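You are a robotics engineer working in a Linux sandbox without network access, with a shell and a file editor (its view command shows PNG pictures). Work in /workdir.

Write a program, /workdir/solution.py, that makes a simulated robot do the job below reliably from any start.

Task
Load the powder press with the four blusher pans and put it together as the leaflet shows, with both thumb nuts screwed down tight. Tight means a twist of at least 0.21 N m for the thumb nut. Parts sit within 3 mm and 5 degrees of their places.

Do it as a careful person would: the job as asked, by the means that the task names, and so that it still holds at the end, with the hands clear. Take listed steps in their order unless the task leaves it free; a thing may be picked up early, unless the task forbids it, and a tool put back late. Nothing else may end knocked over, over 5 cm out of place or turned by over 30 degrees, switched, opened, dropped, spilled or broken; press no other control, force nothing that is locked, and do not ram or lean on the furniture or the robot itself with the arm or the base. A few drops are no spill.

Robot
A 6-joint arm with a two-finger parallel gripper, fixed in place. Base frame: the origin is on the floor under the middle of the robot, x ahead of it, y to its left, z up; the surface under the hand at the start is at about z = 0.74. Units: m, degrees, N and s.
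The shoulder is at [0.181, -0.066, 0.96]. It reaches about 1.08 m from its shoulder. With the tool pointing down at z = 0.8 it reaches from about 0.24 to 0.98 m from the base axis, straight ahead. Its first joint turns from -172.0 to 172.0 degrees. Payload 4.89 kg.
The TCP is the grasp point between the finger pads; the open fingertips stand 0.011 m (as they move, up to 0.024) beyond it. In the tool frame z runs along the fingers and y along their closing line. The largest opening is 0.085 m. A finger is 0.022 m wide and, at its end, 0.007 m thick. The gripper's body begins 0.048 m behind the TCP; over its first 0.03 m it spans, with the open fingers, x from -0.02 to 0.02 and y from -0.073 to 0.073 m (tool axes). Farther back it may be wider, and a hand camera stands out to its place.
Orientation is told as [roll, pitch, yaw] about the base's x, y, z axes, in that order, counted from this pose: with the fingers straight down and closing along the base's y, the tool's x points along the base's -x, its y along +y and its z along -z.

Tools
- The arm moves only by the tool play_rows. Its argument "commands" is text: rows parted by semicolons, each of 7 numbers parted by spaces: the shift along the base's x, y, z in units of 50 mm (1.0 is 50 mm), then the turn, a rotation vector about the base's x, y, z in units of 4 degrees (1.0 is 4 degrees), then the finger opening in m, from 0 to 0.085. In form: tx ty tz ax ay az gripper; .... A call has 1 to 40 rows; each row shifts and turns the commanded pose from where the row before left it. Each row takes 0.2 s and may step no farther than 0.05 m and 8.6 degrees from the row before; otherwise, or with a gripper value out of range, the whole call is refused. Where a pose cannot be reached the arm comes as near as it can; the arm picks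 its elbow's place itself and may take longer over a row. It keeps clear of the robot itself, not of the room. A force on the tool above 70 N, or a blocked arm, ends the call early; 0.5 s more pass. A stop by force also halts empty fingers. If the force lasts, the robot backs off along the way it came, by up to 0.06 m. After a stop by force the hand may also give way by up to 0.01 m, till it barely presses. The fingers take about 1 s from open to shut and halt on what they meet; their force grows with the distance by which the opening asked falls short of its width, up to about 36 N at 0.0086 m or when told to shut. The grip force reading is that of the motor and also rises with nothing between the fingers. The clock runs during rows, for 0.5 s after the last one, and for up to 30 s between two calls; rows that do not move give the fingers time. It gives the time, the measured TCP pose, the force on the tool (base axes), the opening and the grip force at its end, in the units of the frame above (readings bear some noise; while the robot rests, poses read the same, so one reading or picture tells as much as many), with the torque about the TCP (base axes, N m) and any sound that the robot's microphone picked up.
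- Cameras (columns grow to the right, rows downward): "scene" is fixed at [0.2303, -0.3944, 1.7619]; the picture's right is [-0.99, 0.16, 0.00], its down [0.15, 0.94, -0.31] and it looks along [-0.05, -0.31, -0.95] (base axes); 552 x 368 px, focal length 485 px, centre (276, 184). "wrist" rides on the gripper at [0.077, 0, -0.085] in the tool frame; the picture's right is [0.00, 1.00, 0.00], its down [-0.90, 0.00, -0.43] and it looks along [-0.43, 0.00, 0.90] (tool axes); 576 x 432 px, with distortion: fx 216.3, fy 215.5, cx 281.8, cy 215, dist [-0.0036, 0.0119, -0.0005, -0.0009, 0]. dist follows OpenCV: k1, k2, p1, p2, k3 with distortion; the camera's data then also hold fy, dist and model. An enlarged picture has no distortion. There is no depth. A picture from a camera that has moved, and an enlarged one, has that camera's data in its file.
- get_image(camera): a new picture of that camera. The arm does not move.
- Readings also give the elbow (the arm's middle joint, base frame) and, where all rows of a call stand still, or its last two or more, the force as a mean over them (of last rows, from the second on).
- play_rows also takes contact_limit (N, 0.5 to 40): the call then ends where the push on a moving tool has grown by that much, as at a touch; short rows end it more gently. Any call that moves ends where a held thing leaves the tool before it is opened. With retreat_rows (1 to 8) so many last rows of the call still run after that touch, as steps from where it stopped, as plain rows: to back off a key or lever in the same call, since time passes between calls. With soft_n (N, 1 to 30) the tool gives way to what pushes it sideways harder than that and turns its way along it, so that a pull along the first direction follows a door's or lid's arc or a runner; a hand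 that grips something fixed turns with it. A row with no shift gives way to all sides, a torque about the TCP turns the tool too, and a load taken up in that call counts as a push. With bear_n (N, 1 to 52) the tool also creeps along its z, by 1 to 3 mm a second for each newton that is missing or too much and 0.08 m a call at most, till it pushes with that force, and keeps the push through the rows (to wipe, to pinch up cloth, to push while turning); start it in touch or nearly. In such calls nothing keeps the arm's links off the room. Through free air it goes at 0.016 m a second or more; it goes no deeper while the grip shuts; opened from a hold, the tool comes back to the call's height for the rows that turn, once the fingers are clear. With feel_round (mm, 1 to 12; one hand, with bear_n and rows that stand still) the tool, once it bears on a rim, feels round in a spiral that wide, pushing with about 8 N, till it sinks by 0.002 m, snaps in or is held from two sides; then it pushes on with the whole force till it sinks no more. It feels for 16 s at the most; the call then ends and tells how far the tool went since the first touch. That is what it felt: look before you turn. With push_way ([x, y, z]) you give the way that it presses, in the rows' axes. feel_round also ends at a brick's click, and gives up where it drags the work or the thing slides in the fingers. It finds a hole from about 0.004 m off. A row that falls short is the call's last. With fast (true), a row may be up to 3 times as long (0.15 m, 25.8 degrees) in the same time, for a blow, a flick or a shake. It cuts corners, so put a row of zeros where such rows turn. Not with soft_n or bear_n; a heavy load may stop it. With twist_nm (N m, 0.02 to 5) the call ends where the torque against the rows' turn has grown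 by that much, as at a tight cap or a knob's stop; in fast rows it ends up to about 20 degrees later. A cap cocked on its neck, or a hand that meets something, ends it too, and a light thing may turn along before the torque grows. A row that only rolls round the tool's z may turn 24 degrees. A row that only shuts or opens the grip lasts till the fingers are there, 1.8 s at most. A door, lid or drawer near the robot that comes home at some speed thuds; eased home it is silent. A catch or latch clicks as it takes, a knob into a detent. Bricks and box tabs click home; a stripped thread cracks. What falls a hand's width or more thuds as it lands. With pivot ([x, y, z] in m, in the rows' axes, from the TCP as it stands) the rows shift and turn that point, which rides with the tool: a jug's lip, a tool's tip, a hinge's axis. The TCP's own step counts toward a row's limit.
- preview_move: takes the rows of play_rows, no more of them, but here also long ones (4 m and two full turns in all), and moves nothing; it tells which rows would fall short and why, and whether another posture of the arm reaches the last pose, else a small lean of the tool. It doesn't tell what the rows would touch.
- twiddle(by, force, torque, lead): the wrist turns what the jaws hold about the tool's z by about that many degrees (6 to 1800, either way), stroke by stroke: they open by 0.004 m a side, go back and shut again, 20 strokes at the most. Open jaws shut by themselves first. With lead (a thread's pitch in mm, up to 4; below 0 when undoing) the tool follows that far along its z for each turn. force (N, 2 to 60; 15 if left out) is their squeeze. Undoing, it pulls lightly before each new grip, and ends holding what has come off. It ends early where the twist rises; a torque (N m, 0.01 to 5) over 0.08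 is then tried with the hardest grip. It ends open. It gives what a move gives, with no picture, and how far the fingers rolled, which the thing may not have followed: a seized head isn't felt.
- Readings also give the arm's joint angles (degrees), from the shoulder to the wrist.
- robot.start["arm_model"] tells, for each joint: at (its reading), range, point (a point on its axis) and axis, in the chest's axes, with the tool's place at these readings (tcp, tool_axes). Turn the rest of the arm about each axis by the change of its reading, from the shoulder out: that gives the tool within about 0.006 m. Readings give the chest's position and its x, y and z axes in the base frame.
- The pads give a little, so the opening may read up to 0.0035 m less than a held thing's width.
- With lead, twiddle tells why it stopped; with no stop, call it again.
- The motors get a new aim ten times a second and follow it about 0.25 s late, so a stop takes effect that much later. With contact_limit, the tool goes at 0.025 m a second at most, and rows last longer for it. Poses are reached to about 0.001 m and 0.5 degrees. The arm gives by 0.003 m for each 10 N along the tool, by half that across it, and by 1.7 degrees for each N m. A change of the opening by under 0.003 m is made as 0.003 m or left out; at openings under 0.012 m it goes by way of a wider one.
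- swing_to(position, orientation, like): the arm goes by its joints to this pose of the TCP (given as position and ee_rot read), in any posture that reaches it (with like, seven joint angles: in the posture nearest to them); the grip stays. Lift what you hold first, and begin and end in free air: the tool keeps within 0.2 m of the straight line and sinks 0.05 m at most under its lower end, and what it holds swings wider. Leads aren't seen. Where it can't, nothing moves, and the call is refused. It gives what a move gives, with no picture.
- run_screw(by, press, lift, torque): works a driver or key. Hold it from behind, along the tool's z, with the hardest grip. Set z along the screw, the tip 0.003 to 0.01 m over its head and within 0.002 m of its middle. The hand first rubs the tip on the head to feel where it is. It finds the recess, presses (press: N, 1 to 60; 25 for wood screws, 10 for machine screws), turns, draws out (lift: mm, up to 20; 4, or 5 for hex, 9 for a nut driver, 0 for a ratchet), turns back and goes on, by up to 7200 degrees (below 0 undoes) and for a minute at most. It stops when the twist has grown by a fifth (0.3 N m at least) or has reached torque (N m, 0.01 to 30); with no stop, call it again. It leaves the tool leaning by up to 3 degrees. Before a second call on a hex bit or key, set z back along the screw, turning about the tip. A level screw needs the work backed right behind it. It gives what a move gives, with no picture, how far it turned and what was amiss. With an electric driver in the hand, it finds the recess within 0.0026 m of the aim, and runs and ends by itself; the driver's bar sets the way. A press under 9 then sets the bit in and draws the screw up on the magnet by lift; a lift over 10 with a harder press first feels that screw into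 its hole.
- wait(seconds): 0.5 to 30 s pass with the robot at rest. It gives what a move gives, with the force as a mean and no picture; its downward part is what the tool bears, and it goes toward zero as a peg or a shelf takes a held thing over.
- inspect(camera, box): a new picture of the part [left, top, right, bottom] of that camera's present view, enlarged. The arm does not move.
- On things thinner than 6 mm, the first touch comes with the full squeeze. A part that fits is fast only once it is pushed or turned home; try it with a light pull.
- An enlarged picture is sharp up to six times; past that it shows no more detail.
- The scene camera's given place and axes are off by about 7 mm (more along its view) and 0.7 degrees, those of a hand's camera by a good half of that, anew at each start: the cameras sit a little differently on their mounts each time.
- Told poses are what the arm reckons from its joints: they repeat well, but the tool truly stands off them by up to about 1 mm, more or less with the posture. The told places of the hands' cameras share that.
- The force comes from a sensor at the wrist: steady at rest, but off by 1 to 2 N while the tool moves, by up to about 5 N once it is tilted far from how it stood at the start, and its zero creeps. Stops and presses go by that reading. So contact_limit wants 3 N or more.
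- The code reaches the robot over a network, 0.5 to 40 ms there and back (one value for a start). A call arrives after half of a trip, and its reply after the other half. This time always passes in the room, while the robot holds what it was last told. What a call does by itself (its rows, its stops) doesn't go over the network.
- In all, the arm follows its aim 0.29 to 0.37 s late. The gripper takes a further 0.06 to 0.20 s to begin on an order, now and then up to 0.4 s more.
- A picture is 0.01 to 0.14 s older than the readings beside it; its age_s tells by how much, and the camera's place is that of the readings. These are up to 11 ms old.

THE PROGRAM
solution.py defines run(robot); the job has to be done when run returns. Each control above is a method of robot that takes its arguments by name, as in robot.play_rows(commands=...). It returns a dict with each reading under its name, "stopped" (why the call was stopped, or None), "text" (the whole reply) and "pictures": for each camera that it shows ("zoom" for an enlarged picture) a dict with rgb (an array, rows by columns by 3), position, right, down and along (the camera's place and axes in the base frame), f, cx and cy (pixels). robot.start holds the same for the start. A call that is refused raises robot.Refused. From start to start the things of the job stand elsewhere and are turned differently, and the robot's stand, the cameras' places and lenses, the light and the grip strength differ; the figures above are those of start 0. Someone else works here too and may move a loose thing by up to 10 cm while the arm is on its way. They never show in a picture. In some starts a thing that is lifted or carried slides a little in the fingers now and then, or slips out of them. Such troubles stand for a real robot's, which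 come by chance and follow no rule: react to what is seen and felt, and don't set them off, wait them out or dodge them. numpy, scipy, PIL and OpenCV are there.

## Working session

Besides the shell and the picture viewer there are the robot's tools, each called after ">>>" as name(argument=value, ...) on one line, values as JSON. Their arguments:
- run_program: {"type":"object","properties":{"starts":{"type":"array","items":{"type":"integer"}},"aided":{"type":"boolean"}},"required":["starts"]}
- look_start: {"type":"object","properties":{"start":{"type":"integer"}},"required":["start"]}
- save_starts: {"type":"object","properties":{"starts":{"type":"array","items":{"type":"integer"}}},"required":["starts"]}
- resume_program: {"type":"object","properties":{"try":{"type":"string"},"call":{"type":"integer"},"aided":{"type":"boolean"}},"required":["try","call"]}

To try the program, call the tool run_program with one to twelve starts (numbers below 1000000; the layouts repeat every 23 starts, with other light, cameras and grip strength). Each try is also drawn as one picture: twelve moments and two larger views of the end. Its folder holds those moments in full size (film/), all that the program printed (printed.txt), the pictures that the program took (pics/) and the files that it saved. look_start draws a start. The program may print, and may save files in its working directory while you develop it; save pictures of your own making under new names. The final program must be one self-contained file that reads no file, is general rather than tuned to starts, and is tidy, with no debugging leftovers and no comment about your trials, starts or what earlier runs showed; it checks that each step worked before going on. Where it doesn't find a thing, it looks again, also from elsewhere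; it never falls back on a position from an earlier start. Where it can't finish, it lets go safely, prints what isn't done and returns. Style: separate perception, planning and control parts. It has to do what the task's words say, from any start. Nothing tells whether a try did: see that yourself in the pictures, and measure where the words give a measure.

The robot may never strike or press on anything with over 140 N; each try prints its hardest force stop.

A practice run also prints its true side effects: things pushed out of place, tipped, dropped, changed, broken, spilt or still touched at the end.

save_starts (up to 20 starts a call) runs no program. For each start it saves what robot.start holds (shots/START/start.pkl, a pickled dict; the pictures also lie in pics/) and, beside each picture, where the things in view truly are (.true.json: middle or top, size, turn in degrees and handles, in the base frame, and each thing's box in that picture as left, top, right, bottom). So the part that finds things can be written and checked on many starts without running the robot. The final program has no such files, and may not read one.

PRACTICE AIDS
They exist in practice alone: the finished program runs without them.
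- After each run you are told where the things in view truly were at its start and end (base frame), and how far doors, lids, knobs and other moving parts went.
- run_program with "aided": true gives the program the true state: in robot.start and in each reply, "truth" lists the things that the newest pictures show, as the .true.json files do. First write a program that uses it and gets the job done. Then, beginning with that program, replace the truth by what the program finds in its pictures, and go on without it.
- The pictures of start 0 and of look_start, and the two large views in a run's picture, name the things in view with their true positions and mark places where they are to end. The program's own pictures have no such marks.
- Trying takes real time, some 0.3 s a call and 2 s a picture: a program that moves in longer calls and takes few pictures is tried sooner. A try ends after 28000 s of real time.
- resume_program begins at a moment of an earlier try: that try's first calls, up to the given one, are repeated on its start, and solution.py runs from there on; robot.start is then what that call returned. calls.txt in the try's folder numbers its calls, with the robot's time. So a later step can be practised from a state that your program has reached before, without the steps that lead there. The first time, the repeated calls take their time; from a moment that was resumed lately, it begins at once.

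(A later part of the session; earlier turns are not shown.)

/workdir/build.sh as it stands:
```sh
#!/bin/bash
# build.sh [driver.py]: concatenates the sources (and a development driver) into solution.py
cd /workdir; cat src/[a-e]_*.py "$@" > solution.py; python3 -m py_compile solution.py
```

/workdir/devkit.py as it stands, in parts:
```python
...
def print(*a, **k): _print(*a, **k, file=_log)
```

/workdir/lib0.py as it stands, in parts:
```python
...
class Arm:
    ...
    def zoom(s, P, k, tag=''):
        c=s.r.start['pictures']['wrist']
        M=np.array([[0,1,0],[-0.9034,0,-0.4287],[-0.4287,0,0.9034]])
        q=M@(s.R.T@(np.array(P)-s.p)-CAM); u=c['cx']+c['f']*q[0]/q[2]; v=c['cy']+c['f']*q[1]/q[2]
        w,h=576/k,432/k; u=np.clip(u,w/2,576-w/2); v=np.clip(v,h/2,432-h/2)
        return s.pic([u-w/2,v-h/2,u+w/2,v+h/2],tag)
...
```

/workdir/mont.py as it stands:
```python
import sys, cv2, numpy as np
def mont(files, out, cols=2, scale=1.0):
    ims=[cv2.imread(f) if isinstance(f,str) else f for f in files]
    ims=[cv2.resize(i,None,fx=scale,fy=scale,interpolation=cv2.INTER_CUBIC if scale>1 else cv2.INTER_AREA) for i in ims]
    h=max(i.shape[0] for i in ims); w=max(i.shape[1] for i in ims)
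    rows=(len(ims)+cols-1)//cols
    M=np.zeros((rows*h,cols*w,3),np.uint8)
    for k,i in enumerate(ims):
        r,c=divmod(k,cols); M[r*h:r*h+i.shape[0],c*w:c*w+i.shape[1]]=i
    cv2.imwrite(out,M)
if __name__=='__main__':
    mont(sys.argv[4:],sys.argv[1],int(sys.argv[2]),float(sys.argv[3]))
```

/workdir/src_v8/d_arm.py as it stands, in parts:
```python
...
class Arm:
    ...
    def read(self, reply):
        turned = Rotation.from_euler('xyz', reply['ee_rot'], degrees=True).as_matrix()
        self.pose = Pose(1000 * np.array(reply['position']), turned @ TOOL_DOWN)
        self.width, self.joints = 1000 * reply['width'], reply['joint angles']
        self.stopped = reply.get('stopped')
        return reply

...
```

>>> run_program(starts=[303,304,308,309,310,320])

```text
start 303: the program ran to its end; ended at 1452 s after 982 calls; force stops 1, the hardest at 70 N; side effects: none; picture: runs/041_start303/film.png
truly, at the start (base frame, m): press base middle [0.19, -0.646, 0.788], turned -101.0 degrees; nest plate middle [0.405, -0.807, 0.761], turned 180.0 degrees; guide plate middle [-0.045, -0.807, 0.765], turned 180.0 degrees; pressure bar middle [0.18, -0.842, 0.765], turned 180.0 degrees; blusher pan middle [0.48, -0.732, 0.764], turned -180.0 degrees; punch middle [-0.067, -0.54, 0.755], turned -81.0 degrees; blusher pan middle [0.428, -0.732, 0.764], turned 180.0 degrees; punch middle [-0.135, -0.569, 0.752], turned -179.0 degrees; blusher pan middle [0.376, -0.732, 0.764], turned 180.0 degrees; punch middle [0.087, -0.731, 0.764], turned 20.0 degrees; blusher pan middle [0.324, -0.732, 0.764], turned 180.0 degrees; punch middle [0.085, -0.679, 0.764], turned -36.0 degrees; stop sleeve middle [0.409, -0.541, 0.75], turned 114.0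 degrees; thick washer middle [0.388, -0.657, 0.763], turned 180.0 degrees; stop sleeve middle [-0.139, -0.717, 0.759], turned -46.0 degrees; thick washer middle [-0.028, -0.657, 0.763], turned 180.0 degrees
truly, at the end (base frame, m): press base middle [0.171, -0.541, 0.78], turned 180.0 degrees; nest plate middle [0.171, -0.541, 0.758], turned 180.0 degrees; guide plate middle [0.171, -0.541, 0.766], turned -180.0 degrees; pressure bar middle [0.171, -0.541, 0.798], turned -180.0 degrees; punch middle [0.189, -0.541, 0.776], turned -67.0 degrees; punch middle [0.226, -0.541, 0.776], turned -92.0 degrees; punch middle [0.153, -0.541, 0.776], turned 21.0 degrees; punch middle [0.117, -0.541, 0.776], turned -36.0 degrees; stop sleeve middle [0.259, -0.541, 0.782], turned 112.0 degrees; thick washer middle [0.258, -0.54, 0.806], turned -180.0 degrees; thumb nut middle [0.083, -0.541, 0.817], turned 43.0 degrees; thumb nut middle [0.259, -0.541, 0.817], turned -61.0 degrees; press kit board middle [0.18, -0.737, 0.752], turned 180.0 degrees; press leaflet middle [0.18, -0.979, 0.873], turned -180.0 degrees
The press is put together and both thumb nuts are tight.

start 304: the program ran to its end; ended at 1317 s after 849 calls; force stops 0; side effects: none; picture: runs/041_start304/film.png
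truly, at the start (base frame, m): press base middle [0.112, -0.63, 0.788], turned -106.0 degrees; nest plate middle [0.355, -0.807, 0.761], turned 180.0 degrees; guide plate middle [-0.095, -0.807, 0.765], turned 180.0 degrees; pressure bar middle [0.13, -0.842, 0.765], turned 180.0 degrees; blusher pan middle [0.43, -0.732, 0.764], turned 180.0 degrees; punch middle [-0.205, -0.634, 0.764], turned -9.0 degrees; blusher pan middle [0.378, -0.732, 0.764], turned 180.0 degrees; punch middle [-0.282, -0.667, 0.755], turned -89.0 degrees; blusher pan middle [0.326, -0.732, 0.764], turned 180.0 degrees; punch middle [-0.067, -0.698, 0.764], turned -83.0 degrees; blusher pan middle [0.274, -0.732, 0.764], turned 180.0 degrees; punch middle [-0.074, -0.748, 0.764], turned -10.0 degrees; stop sleeve middle [0.238, -0.619, 0.759], turned 114.0 degrees; thick washer middle [0.338, -0.657, 0.763], turned 180.0 degrees; stop sleeve middle [-0.103, -0.611, 0.759], turned 180.0 degrees; thick washer middle [-0.078, -0.657, 0.763], turned 180.0 degrees
truly, at the end (base frame, m): press base middle [0.12, -0.706, 0.789], turned -165.0 degrees; nest plate middle [0.12, -0.706, 0.767], turned -165.0 degrees; guide plate middle [0.12, -0.707, 0.775], turned -165.0 degrees; pressure bar middle [0.12, -0.707, 0.807], turned -165.0 degrees; punch middle [0.172, -0.693, 0.785], turned -150.0 degrees; thick washer middle [0.204, -0.684, 0.815], turned 180.0 degrees; stop sleeve middle [0.205, -0.684, 0.791], turned -61.0 degrees; thumb nut middle [0.205, -0.684, 0.826], turned -122.0 degrees; thumb nut middle [0.035, -0.729, 0.826], turned 54.0 degrees; press kit board middle [0.13, -0.737, 0.752], turned 180.0 degrees; press leaflet middle [0.13, -0.979, 0.873], turned -180.0 degrees
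The press is put together and both thumb nuts are tight.

start 308: the program ran to its end; ended at 1210 s after 807 calls; force stops 0; side effects: none; picture: runs/041_start308/film.png
truly, at the start (base frame, m): press base middle [0.346, -0.635, 0.788], turned -47.0 degrees; nest plate middle [0.555, -0.807, 0.761], turned 180.0 degrees; guide plate middle [0.105, -0.807, 0.765], turned 180.0 degrees; pressure bar middle [0.33, -0.842, 0.765], turned 180.0 degrees; blusher pan middle [0.63, -0.732, 0.764], turned 180.0 degrees; punch middle [0.186, -0.61, 0.764], turned -168.0 degrees; blusher pan middle [0.578, -0.732, 0.764], turned 180.0 degrees; punch middle [-0.096, -0.611, 0.755], turned -25.0 degrees; blusher pan middle [0.526, -0.732, 0.764], turned 180.0 degrees; punch middle [0.134, -0.732, 0.764], turned -180.0 degrees; blusher pan middle [0.474, -0.732, 0.764], turned 180.0 degrees; punch middle [0.186, -0.732, 0.764], turned -180.0 degrees; stop sleeve middle [0.569, -0.572, 0.75], turned -53.0 degrees; thick washer middle [0.538, -0.657, 0.763], turned 180.0 degrees; stop sleeve middle [-0.014, -0.699, 0.759], turned 101.0 degrees; thick washer middle [0.122, -0.657, 0.763], turned 180.0 degrees
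truly, at the end (base frame, m): press base middle [0.321, -0.692, 0.789], turned -15.0 degrees; nest plate middle [0.321, -0.693, 0.767], turned 165.0 degrees; guide plate middle [0.321, -0.693, 0.775], turned 165.0 degrees; pressure bar middle [0.321, -0.692, 0.807], turned 165.0 degrees; punch middle [0.269, -0.679, 0.785], turned -40.0 degrees; punch middle [0.373, -0.706, 0.785], turned 180.0 degrees; thick washer middle [0.236, -0.671, 0.815], turned -180.0 degrees; stop sleeve middle [0.237, -0.67, 0.791], turned 101.0 degrees; thumb nut middle [0.236, -0.67, 0.826], turned 66.0 degrees; thumb nut middle [0.406, -0.715, 0.826], turned 114.0 degrees; press kit board middle [0.33, -0.737, 0.752], turned 180.0 degrees; press leaflet middle [0.279, -0.984, 0.873], turned -180.0 degrees
The press is put together and both thumb nuts are tight.

start 309: the program ran to its end; ended at 1188 s after 795 calls; force stops 0; side effects: none; picture: runs/041_start309/film.png
truly, at the start (base frame, m): press base middle [0.225, -0.665, 0.788], turned 88.0 degrees; nest plate middle [0.455, -0.807, 0.761], turned 180.0 degrees; guide plate middle [0.005, -0.807, 0.765], turned 180.0 degrees; pressure bar middle [0.23, -0.842, 0.765], turned 180.0 degrees; blusher pan middle [0.53, -0.732, 0.764], turned 180.0 degrees; punch middle [-0.106, -0.713, 0.764], turned -170.0 degrees; blusher pan middle [0.478, -0.732, 0.764], turned 180.0 degrees; punch middle [-0.016, -0.527, 0.755], turned 112.0 degrees; blusher pan middle [0.426, -0.732, 0.764], turned 180.0 degrees; punch middle [0.034, -0.732, 0.764], turned -180.0 degrees; blusher pan middle [0.374, -0.732, 0.764], turned 180.0 degrees; punch middle [0.086, -0.732, 0.764], turned -180.0 degrees; stop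 sleeve middle [0.532, -0.663, 0.759], turned -7.0 degrees; thick washer middle [0.438, -0.657, 0.763], turned 180.0 degrees; stop sleeve middle [-0.009, -0.58, 0.749], turned 177.0 degrees; thick washer middle [0.022, -0.657, 0.763], turned 180.0 degrees
truly, at the end (base frame, m): press base middle [0.219, -0.542, 0.78], turned 0.0 degrees; nest plate middle [0.22, -0.542, 0.758], turned -180.0 degrees; guide plate middle [0.219, -0.542, 0.766], turned -180.0 degrees; pressure bar middle [0.219, -0.542, 0.798], turned -180.0 degrees; punch middle [0.273, -0.542, 0.776], turned -170.0 degrees; punch middle [0.201, -0.542, 0.776], turned 112.0 degrees; punch middle [0.238, -0.542, 0.776], turned -179.0 degrees; punch middle [0.165, -0.543, 0.776], turned -179.0 degrees; stop sleeve middle [0.308, -0.542, 0.782], turned -8.0 degrees; thick washer middle [0.307, -0.542, 0.806], turned -179.0 degrees; stop sleeve middle [0.131, -0.542, 0.782], turned -44.0 degrees; thumb nut middle [0.307, -0.542, 0.817], turned -49.0 degrees; thumb nut middle [0.131, -0.542, 0.817], turned -99.0 degrees; press kit board middle [0.23, -0.737, 0.752], turned -180.0 degrees; press leaflet middle [0.23, -0.979, 0.873], turned -180.0 degrees
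The press is put together and both thumb nuts are tight.

start 310: the program ran to its end; ended at 1343 s after 891 calls; force stops 0; side effects: none; picture: runs/041_start310/film.png
truly, at the start (base frame, m): press base middle [0.204, -0.628, 0.788], turned 60.0 degrees; nest plate middle [0.455, -0.807, 0.761], turned 180.0 degrees; guide plate middle [0.005, -0.807, 0.765], turned 180.0 degrees; pressure bar middle [0.23, -0.842, 0.765], turned 180.0 degrees; blusher pan middle [0.53, -0.732, 0.764], turned 180.0 degrees; punch middle [-0.031, -0.655, 0.764], turned -123.0 degrees; blusher pan middle [0.478, -0.732, 0.764], turned -180.0 degrees; punch middle [0.01, -0.55, 0.755], turned -27.0 degrees; blusher pan middle [0.426, -0.732, 0.764], turned 180.0 degrees; punch middle [0.043, -0.698, 0.764], turned -78.0 degrees; blusher pan middle [0.374, -0.732, 0.764], turned 180.0 degrees; punch middle [0.086, -0.732, 0.764], turned -180.0 degrees; stop sleeve middle [0.365, -0.584, 0.749], turned 3.0 degrees; thick washer middle [0.438, -0.657, 0.763], turned 180.0 degrees; stop sleeve middle [0.09, -0.581, 0.749], turned -180.0 degrees; thick washer middle [0.022, -0.657, 0.763], turned -180.0 degrees
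truly, at the end (base frame, m): press base middle [0.219, -0.511, 0.78], turned 15.0 degrees; nest plate middle [0.219, -0.511, 0.758], turned -165.0 degrees; guide plate middle [0.219, -0.511, 0.766], turned -165.0 degrees; pressure bar middle [0.219, -0.511, 0.798], turned -165.0 degrees; punch middle [0.272, -0.498, 0.776], turned -124.0 degrees; punch middle [0.167, -0.525, 0.776], turned -28.0 degrees; punch middle [0.202, -0.515, 0.776], turned -78.0 degrees; punch middle [0.236, -0.507, 0.776], turned 180.0 degrees; stop sleeve middle [0.304, -0.489, 0.782], turned -165.0 degrees; thick washer middle [0.304, -0.488, 0.806], turned -180.0 degrees; stop sleeve middle [0.134, -0.533, 0.782], turned -105.0 degrees; thumb nut middle [0.304, -0.488, 0.817], turned -57.0 degrees; thumb nut middle [0.134, -0.533, 0.817], turned 154.0 degrees; press kit board middle [0.23, -0.737, 0.752], turned 180.0 degrees; press leaflet middle [0.23, -0.979, 0.873], turned -180.0 degrees
The press is put together and both thumb nuts are tight.

start 320: the program ran to its end; ended at 1765 s after 1265 calls; force stops 0; side effects: none; picture: runs/041_start320/film.png
truly, at the start (base frame, m): press base middle [0.068, -0.684, 0.789], turned -90.0 degrees; nest plate middle [0.355, -0.807, 0.761], turned 180.0 degrees; guide plate middle [-0.095, -0.807, 0.765], turned 180.0 degrees; pressure bar middle [0.13, -0.842, 0.765], turned 180.0 degrees; blusher pan middle [0.43, -0.732, 0.764], turned 180.0 degrees; punch middle [-0.281, -0.697, 0.755], turned 76.0 degrees; blusher pan middle [0.378, -0.732, 0.764], turned 180.0 degrees; punch middle [-0.24, -0.641, 0.752], turned 85.0 degrees; blusher pan middle [0.326, -0.732, 0.764], turned 180.0 degrees; punch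 middle [-0.066, -0.732, 0.764], turned -180.0 degrees; blusher pan middle [0.274, -0.732, 0.764], turned 180.0 degrees; punch middle [0.001, -0.702, 0.764], turned -115.0 degrees; stop sleeve middle [0.497, -0.528, 0.75], turned 9.0 degrees; thick washer middle [0.338, -0.657, 0.763], turned 180.0 degrees; stop sleeve middle [-0.128, -0.476, 0.75], turned -79.0 degrees; thick washer middle [-0.078, -0.657, 0.763], turned 180.0 degrees
truly, at the end (base frame, m): press base middle [0.219, -0.541, 0.78], turned -180.0 degrees; nest plate middle [0.219, -0.541, 0.758], turned -180.0 degrees; guide plate middle [0.219, -0.542, 0.766], turned 0.0 degrees; pressure bar middle [0.219, -0.542, 0.798], turned -180.0 degrees; punch middle [0.273, -0.542, 0.776], turned 46.0 degrees; punch middle [0.237, -0.542, 0.776], turned 172.0 degrees; punch middle [0.2, -0.542, 0.776], turned -180.0 degrees; punch middle [0.165, -0.541, 0.776], turned -116.0 degrees; stop sleeve middle [0.131, -0.542, 0.782], turned 11.0 degrees; stop sleeve middle [0.307, -0.541, 0.782], turned -75.0 degrees; thick washer middle [0.307, -0.541, 0.806], turned -150.0 degrees; thumb nut middle [0.131, -0.542, 0.817], turned -145.0 degrees; thumb nut middle [0.307, -0.541, 0.817], turned -107.0 degrees; press kit board middle [0.13, -0.737, 0.752], turned 180.0 degrees; press leaflet middle [0.148, -0.98, 0.873], turned -180.0 degrees
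The press is put together and both thumb nuts are tight.
```

```bash
cd /workdir; cat surv.py | head -20; python3 surv.py runs/041_*; ls runs/041_start303/film; cat runs/041_start303/printed.txt; grep -v "play_rows$\|inspect$\|preview_move$\|twiddle$\|get_image$" runs/041_start303/calls.txt | head; python3 - <<'E'
import cv2,glob,numpy as np
ims=[]
for r in sorted(glob.glob('runs/041_*')):
    im=cv2.imread(r+'/film.png'); print(im.shape); ims.append(im)
E
```

```text
import sys,glob
for d in sys.argv[1:]:
    L=[l.split() for l in open(d+'/calls.txt')]; ts=[]; run=0; tw=[]
    for l in L:
        run=run+1 if l[3]=='inspect' else 0
        if run==7: ts.append(int(float(l[1])))
        if l[3]=='twiddle': tw.append(int(float(l[1])))
    print(d.split('/')[1],'surveys at',ts,'twiddles',len(tw),'first',tw[:1])
041_start303 surveys at [4, 7, 352, 355, 357, 394, 398, 722, 726, 728, 770, 772] twiddles 14 first [965]
041_start304 surveys at [4, 7] twiddles 15 first [798]
041_start308 surveys at [3, 6] twiddles 14 first [703]
041_start309 surveys at [3, 6] twiddles 14 first [718]
041_start310 surveys at [4, 7, 400, 402, 404, 428, 430] twiddles 17 first [813]
041_start320 surveys at [3, 5, 150, 152, 154, 182, 184, 265, 268, 270, 293, 295, 462, 464, 466, 488, 490, 623, 625, 627, 664, 666, 898, 900, 1014, 1016] twiddles 14 first [1276]
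00_0s.png
01_47s.png
02_111s.png
03_170s.png
04_234s.png
05_329s.png
06_428s.png
07_588s.png
08_806s.png
09_1054s.png
10_1296s.png
11_1452s.png
The press is put together and both thumb nuts are tight.
(1000, 1280, 3)
(1000, 1280, 3)
(1000, 1280, 3)
(1000, 1280, 3)
(1000, 1280, 3)
(1000, 1280, 3)
```

View /workdir/runs/041_start303/film.png

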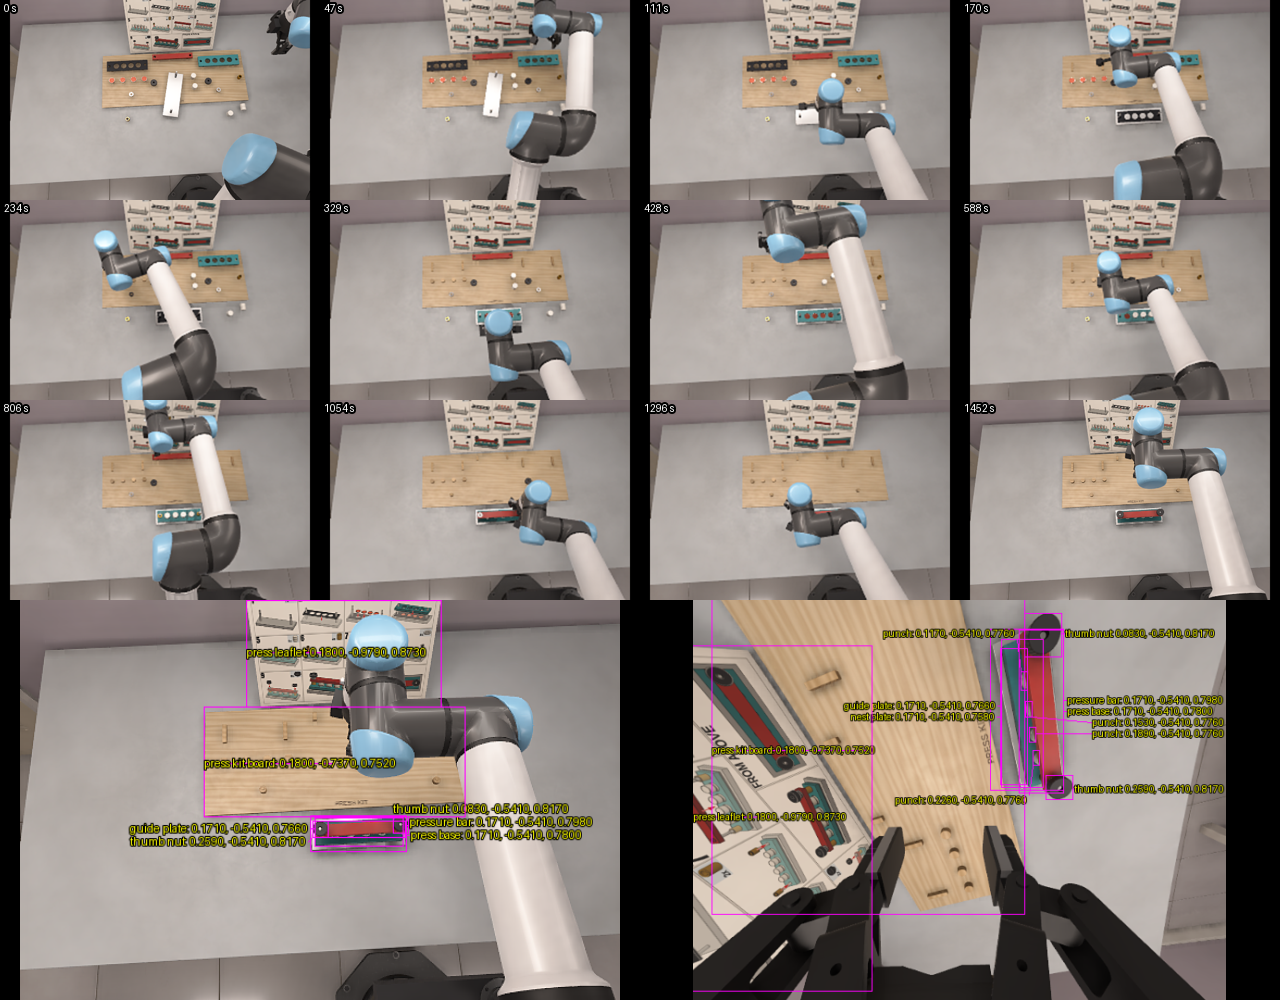

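```bash
cd /workdir && awk '($2>305 && $2<353) || ($2>685 && $2<723)' runs/041_start303/calls.txt | awk '{printf "%s:%s:%s ", $1,$2,substr($4,1,4)} END{print ""}'; cat pp.py; python3 - <<'E'
import json,glob
for f in sorted(glob.glob('/workdir/runs/041_start303/pics/*zoom.json'))[:2]: print(open(f).read()[:600])
E
```

```text
289:305.9:play 290:308.2:play 291:308.2:insp 292:308.4:prev 293:309.7:play 294:309.8:insp 295:311.3:play 296:311.3:insp 297:312.7:play 298:312.7:insp 299:314.7:play 300:314.7:insp 301:316.1:play 302:316.1:insp 303:318.5:play 304:320.7:play 305:322.2:play 306:324.0:play 307:324.1:prev 308:325.6:play 309:327.0:play 310:327.1:insp 311:327.1:prev 312:329.0:play 313:329.0:insp 314:329.9:prev 315:330.0:prev 316:335.5:play 317:335.5:insp 318:335.8:prev 319:339.1:play 320:339.1:insp 321:339.6:prev 322:345.1:play 323:345.1:insp 324:345.9:prev 325:347.2:play 326:347.2:prev 327:352.7:play 328:352.7:insp 329:352.8:insp 330:352.8:insp 331:352.8:insp 332:352.9:insp 333:352.9:insp 334:352.9:insp 654:686.7:play 655:686.7:insp 656:686.9:insp 657:687.8:play 658:691.8:play 659:693.1:play 660:694.8:play 661:694.8:prev 662:695.7:play 663:697.0:play 664:698.1:play 665:699.9:play 666:700.0:insp 667:700.0:prev 668:702.1:play 669:702.1:insp 670:702.2:insp 671:703.0:prev 672:703.1:prev 673:705.8:play 674:705.8:insp 675:706.0:prev 676:706.0:prev 677:707.3:play 678:707.3:insp 679:709.3:play 680:710.4:play 681:712.5:play 682:714.6:play 683:714.6:prev 684:715.9:play 685:715.9:prev 686:717.2:play 687:717.2:prev 688:720.5:play 689:722.6:play 690:722.6:insp 691:722.7:insp 692:722.7:insp 693:722.8:insp 694:722.8:insp 695:722.8:insp 696:722.9:insp 697:722.9:prev 
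# pp.py run cols scale n1 n2 a-b ...: montage of the saved pictures
import sys, glob, cv2, os
from mont import mont
ims=[]; fs={int(os.path.basename(f).split('_')[0]):f for f in glob.glob(f'runs/{sys.argv[1]}/pics/*.png')}
for t in sys.argv[4:]:
    a,_,b=t.partition('-')
    for n in sorted(fs):
        if int(a)<=n<=int(b or a):
            im=cv2.imread(fs[n]); cv2.putText(im,str(n),(5,30),0,1,(255,0,0),2); ims.append(im)
mont(ims,'tmp/a.png',int(sys.argv[2]),float(sys.argv[3]))
{"position": [0.0486, -0.6401, 1.1615], "right": [0.9999, -0.0098, 0.0034], "down": [-0.0104, -0.9016, 0.4323], "along": [-0.0012, -0.4323, -0.9017], "f": 218.8, "cx": 284.1, "cy": 216.2, "age_s": 0.091}
{"position": [0.0486, -0.6401, 1.1615], "right": [0.9999, -0.0098, 0.0035], "down": [-0.0104, -0.9017, 0.4323], "along": [-0.0011, -0.4323, -0.9017], "f": 603.9, "cx": 771.1, "cy": 595.1, "age_s": 0.064}
```

```bash
cd /workdir && ls runs/041_start303/pics | grep png | sed 's/_zoom.png//' | awk '($1>285 && $1<365) || ($1>670 && $1<740)' | tr '\n' ' '; python3 pp.py 041_start303 5 0.5 300-347 690-735
```

```text
294 297 298 303 307 314 318 321 324 326 328 330 338 342 346 349 352 358 359 360 361 362 363 364 673 676 677 681 685 692 696 697 708 711 712 716 720 732 733 734 735 736 737 738 
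```

View /workdir/tmp/a.png

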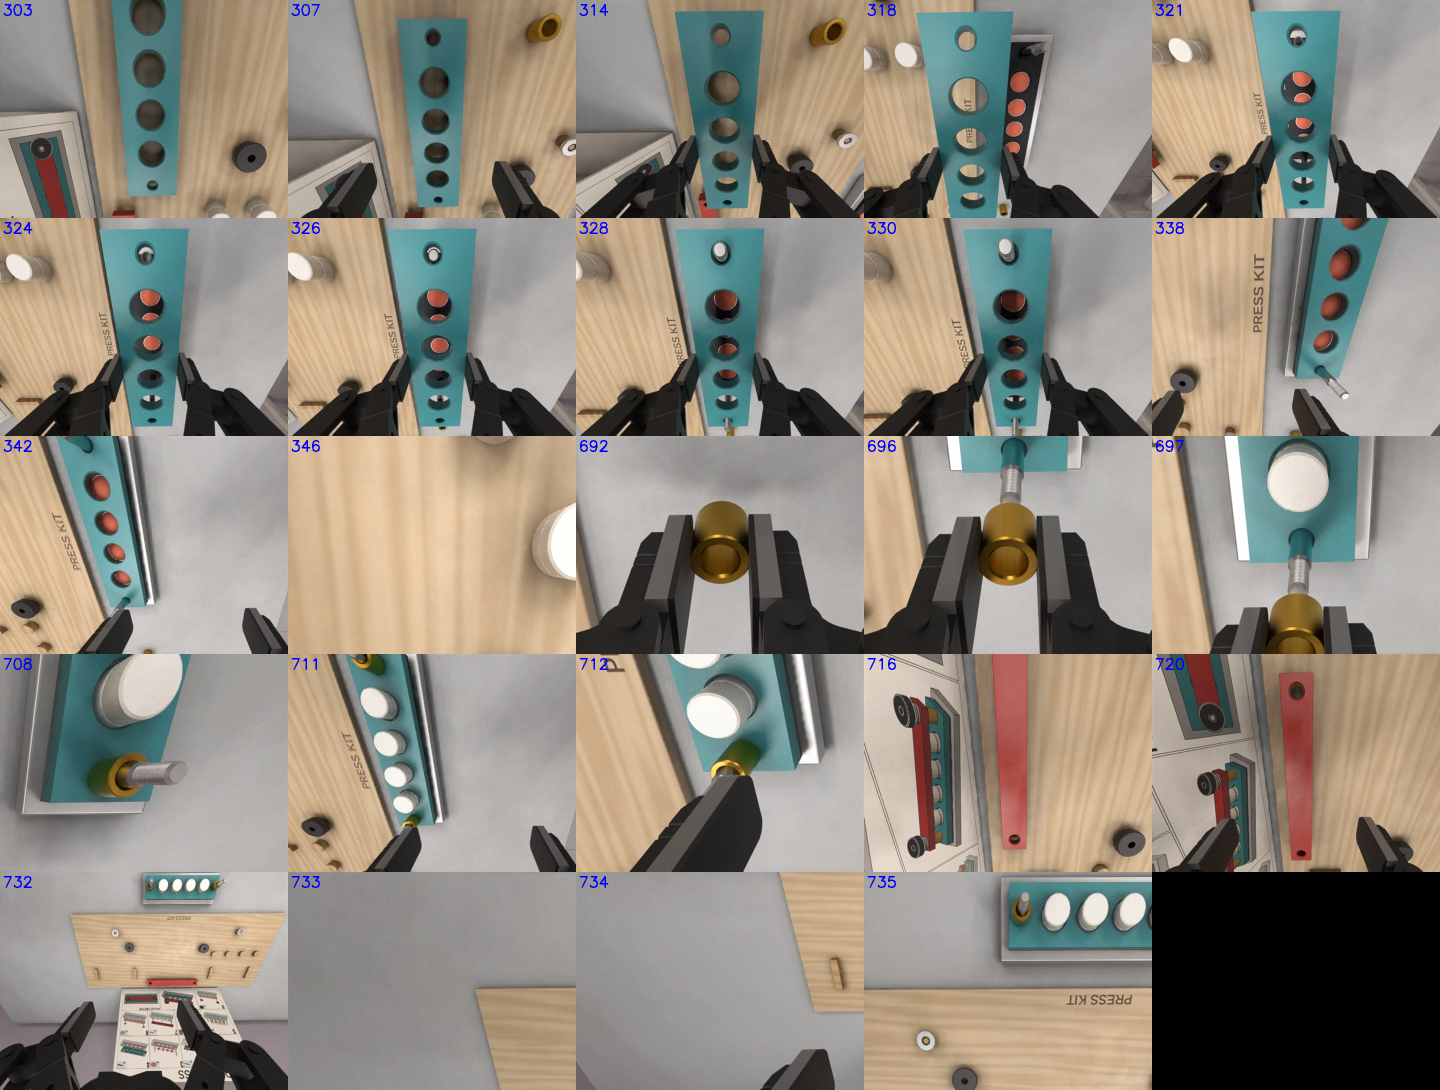

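```bash
cd /workdir && for r in 303 309; do echo $r; awk '{d=$2-p; p=$2; if ($4!="preview_move") printf "%s:%s%.1f ", $1,($4=="twiddle"?"TW":($4=="inspect"?"i":"")),d} END{print ""}' runs/041_start$r/calls.txt | tr ' ' '\n' | tail -150 | tr '\n' ' '; echo; done; awk '$1>52 && $1<125 {d=$2-p; if ($4!="preview_move") printf "%s:%s%.1f ", $1,($4=="inspect"?"i":""),d} {p=$2}' runs/041_start303/calls.txt
```

```text
303
800:1.0 801:2.0 802:1.5 803:1.7 805:1.3 806:1.9 807:i0.0 809:1.9 810:i0.0 811:i0.1 814:5.5 815:i0.0 818:1.3 819:i0.0 820:2.1 821:1.0 822:1.9 823:2.5 825:1.1 826:i0.0 828:0.9 829:1.7 830:i0.0 831:i0.2 832:1.0 833:2.1 834:1.9 835:1.6 837:1.5 838:1.8 839:i0.1 841:2.1 842:i0.0 843:i0.0 846:5.5 847:i0.0 850:1.4 851:i0.0 852:1.8 853:1.1 854:2.3 855:2.1 857:1.1 858:i0.0 860:0.9 861:2.1 862:i0.0 863:i0.3 864:1.0 865:1.6 866:TW42.0 867:2.4 868:i0.1 869:0.9 870:TW41.4 871:2.5 872:i0.0 873:1.0 874:TW40.9 875:2.5 876:i0.0 877:1.0 878:TW41.3 879:2.5 880:i0.0 881:1.0 882:TW36.3 883:3.4 884:i0.1 885:0.9 886:TW15.3 887:1.3 888:1.7 890:1.7 891:1.7 892:i0.0 894:1.8 895:i0.1 896:i0.0 899:5.5 900:i0.0 903:1.3 904:i0.0 905:1.8 906:0.9 907:2.3 908:2.1 910:1.0 911:i0.1 913:0.9 914:2.3 915:i0.0 916:i0.3 917:1.0 918:1.6 919:TW31.2 920:3.9 921:i0.0 922:1.0 923:TW32.0 924:4.1 925:i0.0 926:1.0 927:TW32.3 928:3.9 929:i0.0 930:1.0 931:TW32.0 932:4.1 933:i0.0 934:1.0 935:TW27.8 936:3.4 937:i0.1 938:0.9 939:TW13.1 940:1.5 941:1.7 943:1.5 944:1.7 945:i0.0 947:2.1 948:i0.1 949:i0.0 951:1.8 952:i0.0 954:1.9 955:i0.0 956:i0.1 957:3.0 959:1.7 960:2.4 961:TW13.0 962:1.1 963:1.6 965:2.3 966:1.6 967:i0.1 969:2.1 970:i0.0 971:i0.1 972:2.8 974:1.5 975:2.5 976:TW13.1 977:1.1 978:1.7 980:1.3 982:1.7  
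309
613:1.0 614:2.1 615:1.3 616:1.6 618:1.5 619:1.9 620:i0.0 622:1.9 623:i0.0 624:i0.0 627:5.5 628:i0.0 631:1.2 632:i0.0 633:2.3 634:1.0 635:1.9 636:2.3 638:1.1 639:i0.0 641:0.9 642:1.6 643:i0.0 644:i0.2 645:0.9 646:2.1 647:1.7 648:1.7 650:1.5 651:1.8 652:i0.0 654:2.0 655:i0.1 656:i0.0 659:5.4 660:i0.1 663:1.2 664:i0.0 665:1.8 666:1.1 667:2.3 668:2.1 670:1.1 671:i0.0 673:0.8 674:1.5 675:i0.0 676:i0.3 677:0.9 678:1.7 679:TW40.3 680:2.5 681:i0.0 682:0.9 683:TW41.7 684:2.5 685:i0.0 686:0.9 687:TW40.4 688:2.5 689:i0.0 690:0.9 691:TW40.5 692:2.5 693:i0.0 694:1.0 695:TW26.9 696:1.2 697:i0.0 698:1.0 699:TW13.5 700:1.3 701:1.6 703:1.4 704:1.5 705:i0.0 707:1.8 708:i0.0 709:i0.1 712:5.5 713:i0.0 716:1.2 717:i0.0 718:1.9 719:1.0 720:2.3 721:1.5 723:1.1 724:i0.0 726:0.9 727:1.7 728:i0.0 729:i0.3 730:1.0 731:1.6 732:TW31.2 733:4.1 734:i0.0 735:1.0 736:TW31.7 737:4.1 738:i0.0 739:0.9 740:TW32.2 741:3.8 742:i0.1 743:0.9 744:TW31.8 745:4.1 746:i0.0 747:1.0 748:TW27.0 749:3.2 750:i0.1 751:0.9 752:TW12.8 753:1.3 754:1.6 756:1.4 757:1.7 758:i0.0 760:2.0 761:i0.0 762:i0.1 764:1.9 765:i0.0 767:1.8 768:i0.1 769:i0.0 770:2.9 772:1.7 773:2.5 774:TW14.1 775:1.1 776:1.7 778:2.3 779:1.6 780:i0.1 782:2.1 783:i0.0 784:i0.0 785:2.8 787:1.5 788:2.5 789:TW13.3 790:1.0 791:1.7 793:1.3 795:1.7  
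53:i0.0 56:3.3 57:i0.0 60:1.5 61:i0.0 62:1.3 63:1.1 64:2.3 65:1.7 67:1.1 68:i0.0 70:0.9 71:2.6 72:1.1 73:i0.0 74:1.1 75:2.3 76:1.8 77:1.5 78:1.6 80:1.1 81:3.0 82:1.1 83:i0.0 85:7.7 86:i0.0 88:1.9 89:i0.0 92:3.0 93:i0.0 96:1.3 97:i0.0 98:1.8 99:1.0 100:1.9 101:2.3 103:1.0 104:i0.1 106:0.8 107:2.3 108:i0.0 110:1.2 111:i0.0 112:1.6 113:i0.0 114:1.3 115:i0.1 116:1.9 117:i0.0 118:1.5 119:i0.1 120:2.5 121:1.9 122:0.6 123:1.9 
```

```bash
cd /workdir && cat > tmp/peek.py <<'E'


def run(robot):
    print(robot.start['text'][:900])
E
./build.sh tmp/peek.py
```

```text
(no output)
```

>>> resume_program(try="041_start303", call=684)

```text
start 303: the program ran to its end; ended at 716 s after 0 calls; force stops 1, the hardest at 70 N; side effects: none; picture: runs/042_start303/film.png
truly, at the start (base frame, m): press base middle [0.19, -0.646, 0.788], turned -101.0 degrees; nest plate middle [0.405, -0.807, 0.761], turned 180.0 degrees; guide plate middle [-0.045, -0.807, 0.765], turned 180.0 degrees; pressure bar middle [0.18, -0.842, 0.765], turned 180.0 degrees; blusher pan middle [0.48, -0.732, 0.764], turned -180.0 degrees; punch middle [-0.067, -0.54, 0.755], turned -81.0 degrees; blusher pan middle [0.428, -0.732, 0.764], turned 180.0 degrees; punch middle [-0.135, -0.569, 0.752], turned -179.0 degrees; blusher pan middle [0.376, -0.732, 0.764], turned 180.0 degrees; punch middle [0.087, -0.731, 0.764], turned 20.0 degrees; blusher pan middle [0.324, -0.732, 0.764], turned 180.0 degrees; punch middle [0.085, -0.679, 0.764], turned -36.0 degrees; stop sleeve middle [0.409, -0.541, 0.75], turned 114.0 degrees; thick washer middle [0.388, -0.657, 0.763], turned 180.0 degrees; stop sleeve middle [-0.139, -0.717, 0.759], turned -46.0 degrees; thick washer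 middle [-0.028, -0.657, 0.763], turned 180.0 degrees
truly, at the end (base frame, m): press base middle [0.171, -0.541, 0.78], turned 180.0 degrees; guide plate middle [0.171, -0.541, 0.766], turned 180.0 degrees; pressure bar middle [0.18, -0.842, 0.765], turned 180.0 degrees; punch middle [0.189, -0.541, 0.776], turned -67.0 degrees; punch middle [0.226, -0.541, 0.776], turned -92.0 degrees; punch middle [0.153, -0.541, 0.776], turned 20.0 degrees; punch middle [0.116, -0.541, 0.776], turned -36.0 degrees; stop sleeve middle [0.259, -0.541, 0.782], turned 112.0 degrees; thick washer middle [0.388, -0.657, 0.763], turned 180.0 degrees; stop sleeve middle [0.082, -0.541, 0.782], turned -46.0 degrees; thumb nut middle [0.279, -0.71, 0.758], turned 75.0 degrees; thumb nut middle [0.016, -0.704, 0.758], turned -30.0 degrees; press kit board middle [0.18, -0.737, 0.752], turned 180.0 degrees; press leaflet middle [0.18, -0.979, 0.873], turned -180.0 degrees
t: 715.9
position: [0.1809, -0.8416, 0.8119]
ee_rot: [0.1, 0.0, 0.1]
contact_force: [-0.4, 0.1, 0.2]
torque: [-0.05, -0.08, -0.02]
width: 0.0156
grip_force: 0.3
joint angles: [-90.9, 59.7, 0.0, 48.2, 107.8, 90.0, -91.0]
elbow: [0.0608, -0.3671, 1.174]
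joints allow a turn about the tool's z of: [260.0, -80.0]
chest position: [0.0, -0.0001, 0.9601]
chest axes: [[1.0, 0.0, 0.0], [0.0, 1.0, 0.0], [0.0, 0.0, 1.0]]
stops so far: 1, the hardest at 70 N
stopped in row 2: the held thing left the tool; the commanded pose is now the measured one
```

```bash
cd /workdir && ./build.sh
```

```text
(no output)
```

```bash
cd /workdir && ./build.sh && diff -rq src src_v8; wc -l solution.py; ls runs | tail -15; python -c "import ast;ast.parse(open('solution.py').read())"
```

```text
2001 solution.py
036_start19
036_start20
036_start21
036_start22
036_start39
038_start142
039_start142
040_start142
041_start303
041_start304
041_start308
041_start309
041_start310
041_start320
042_start303
```

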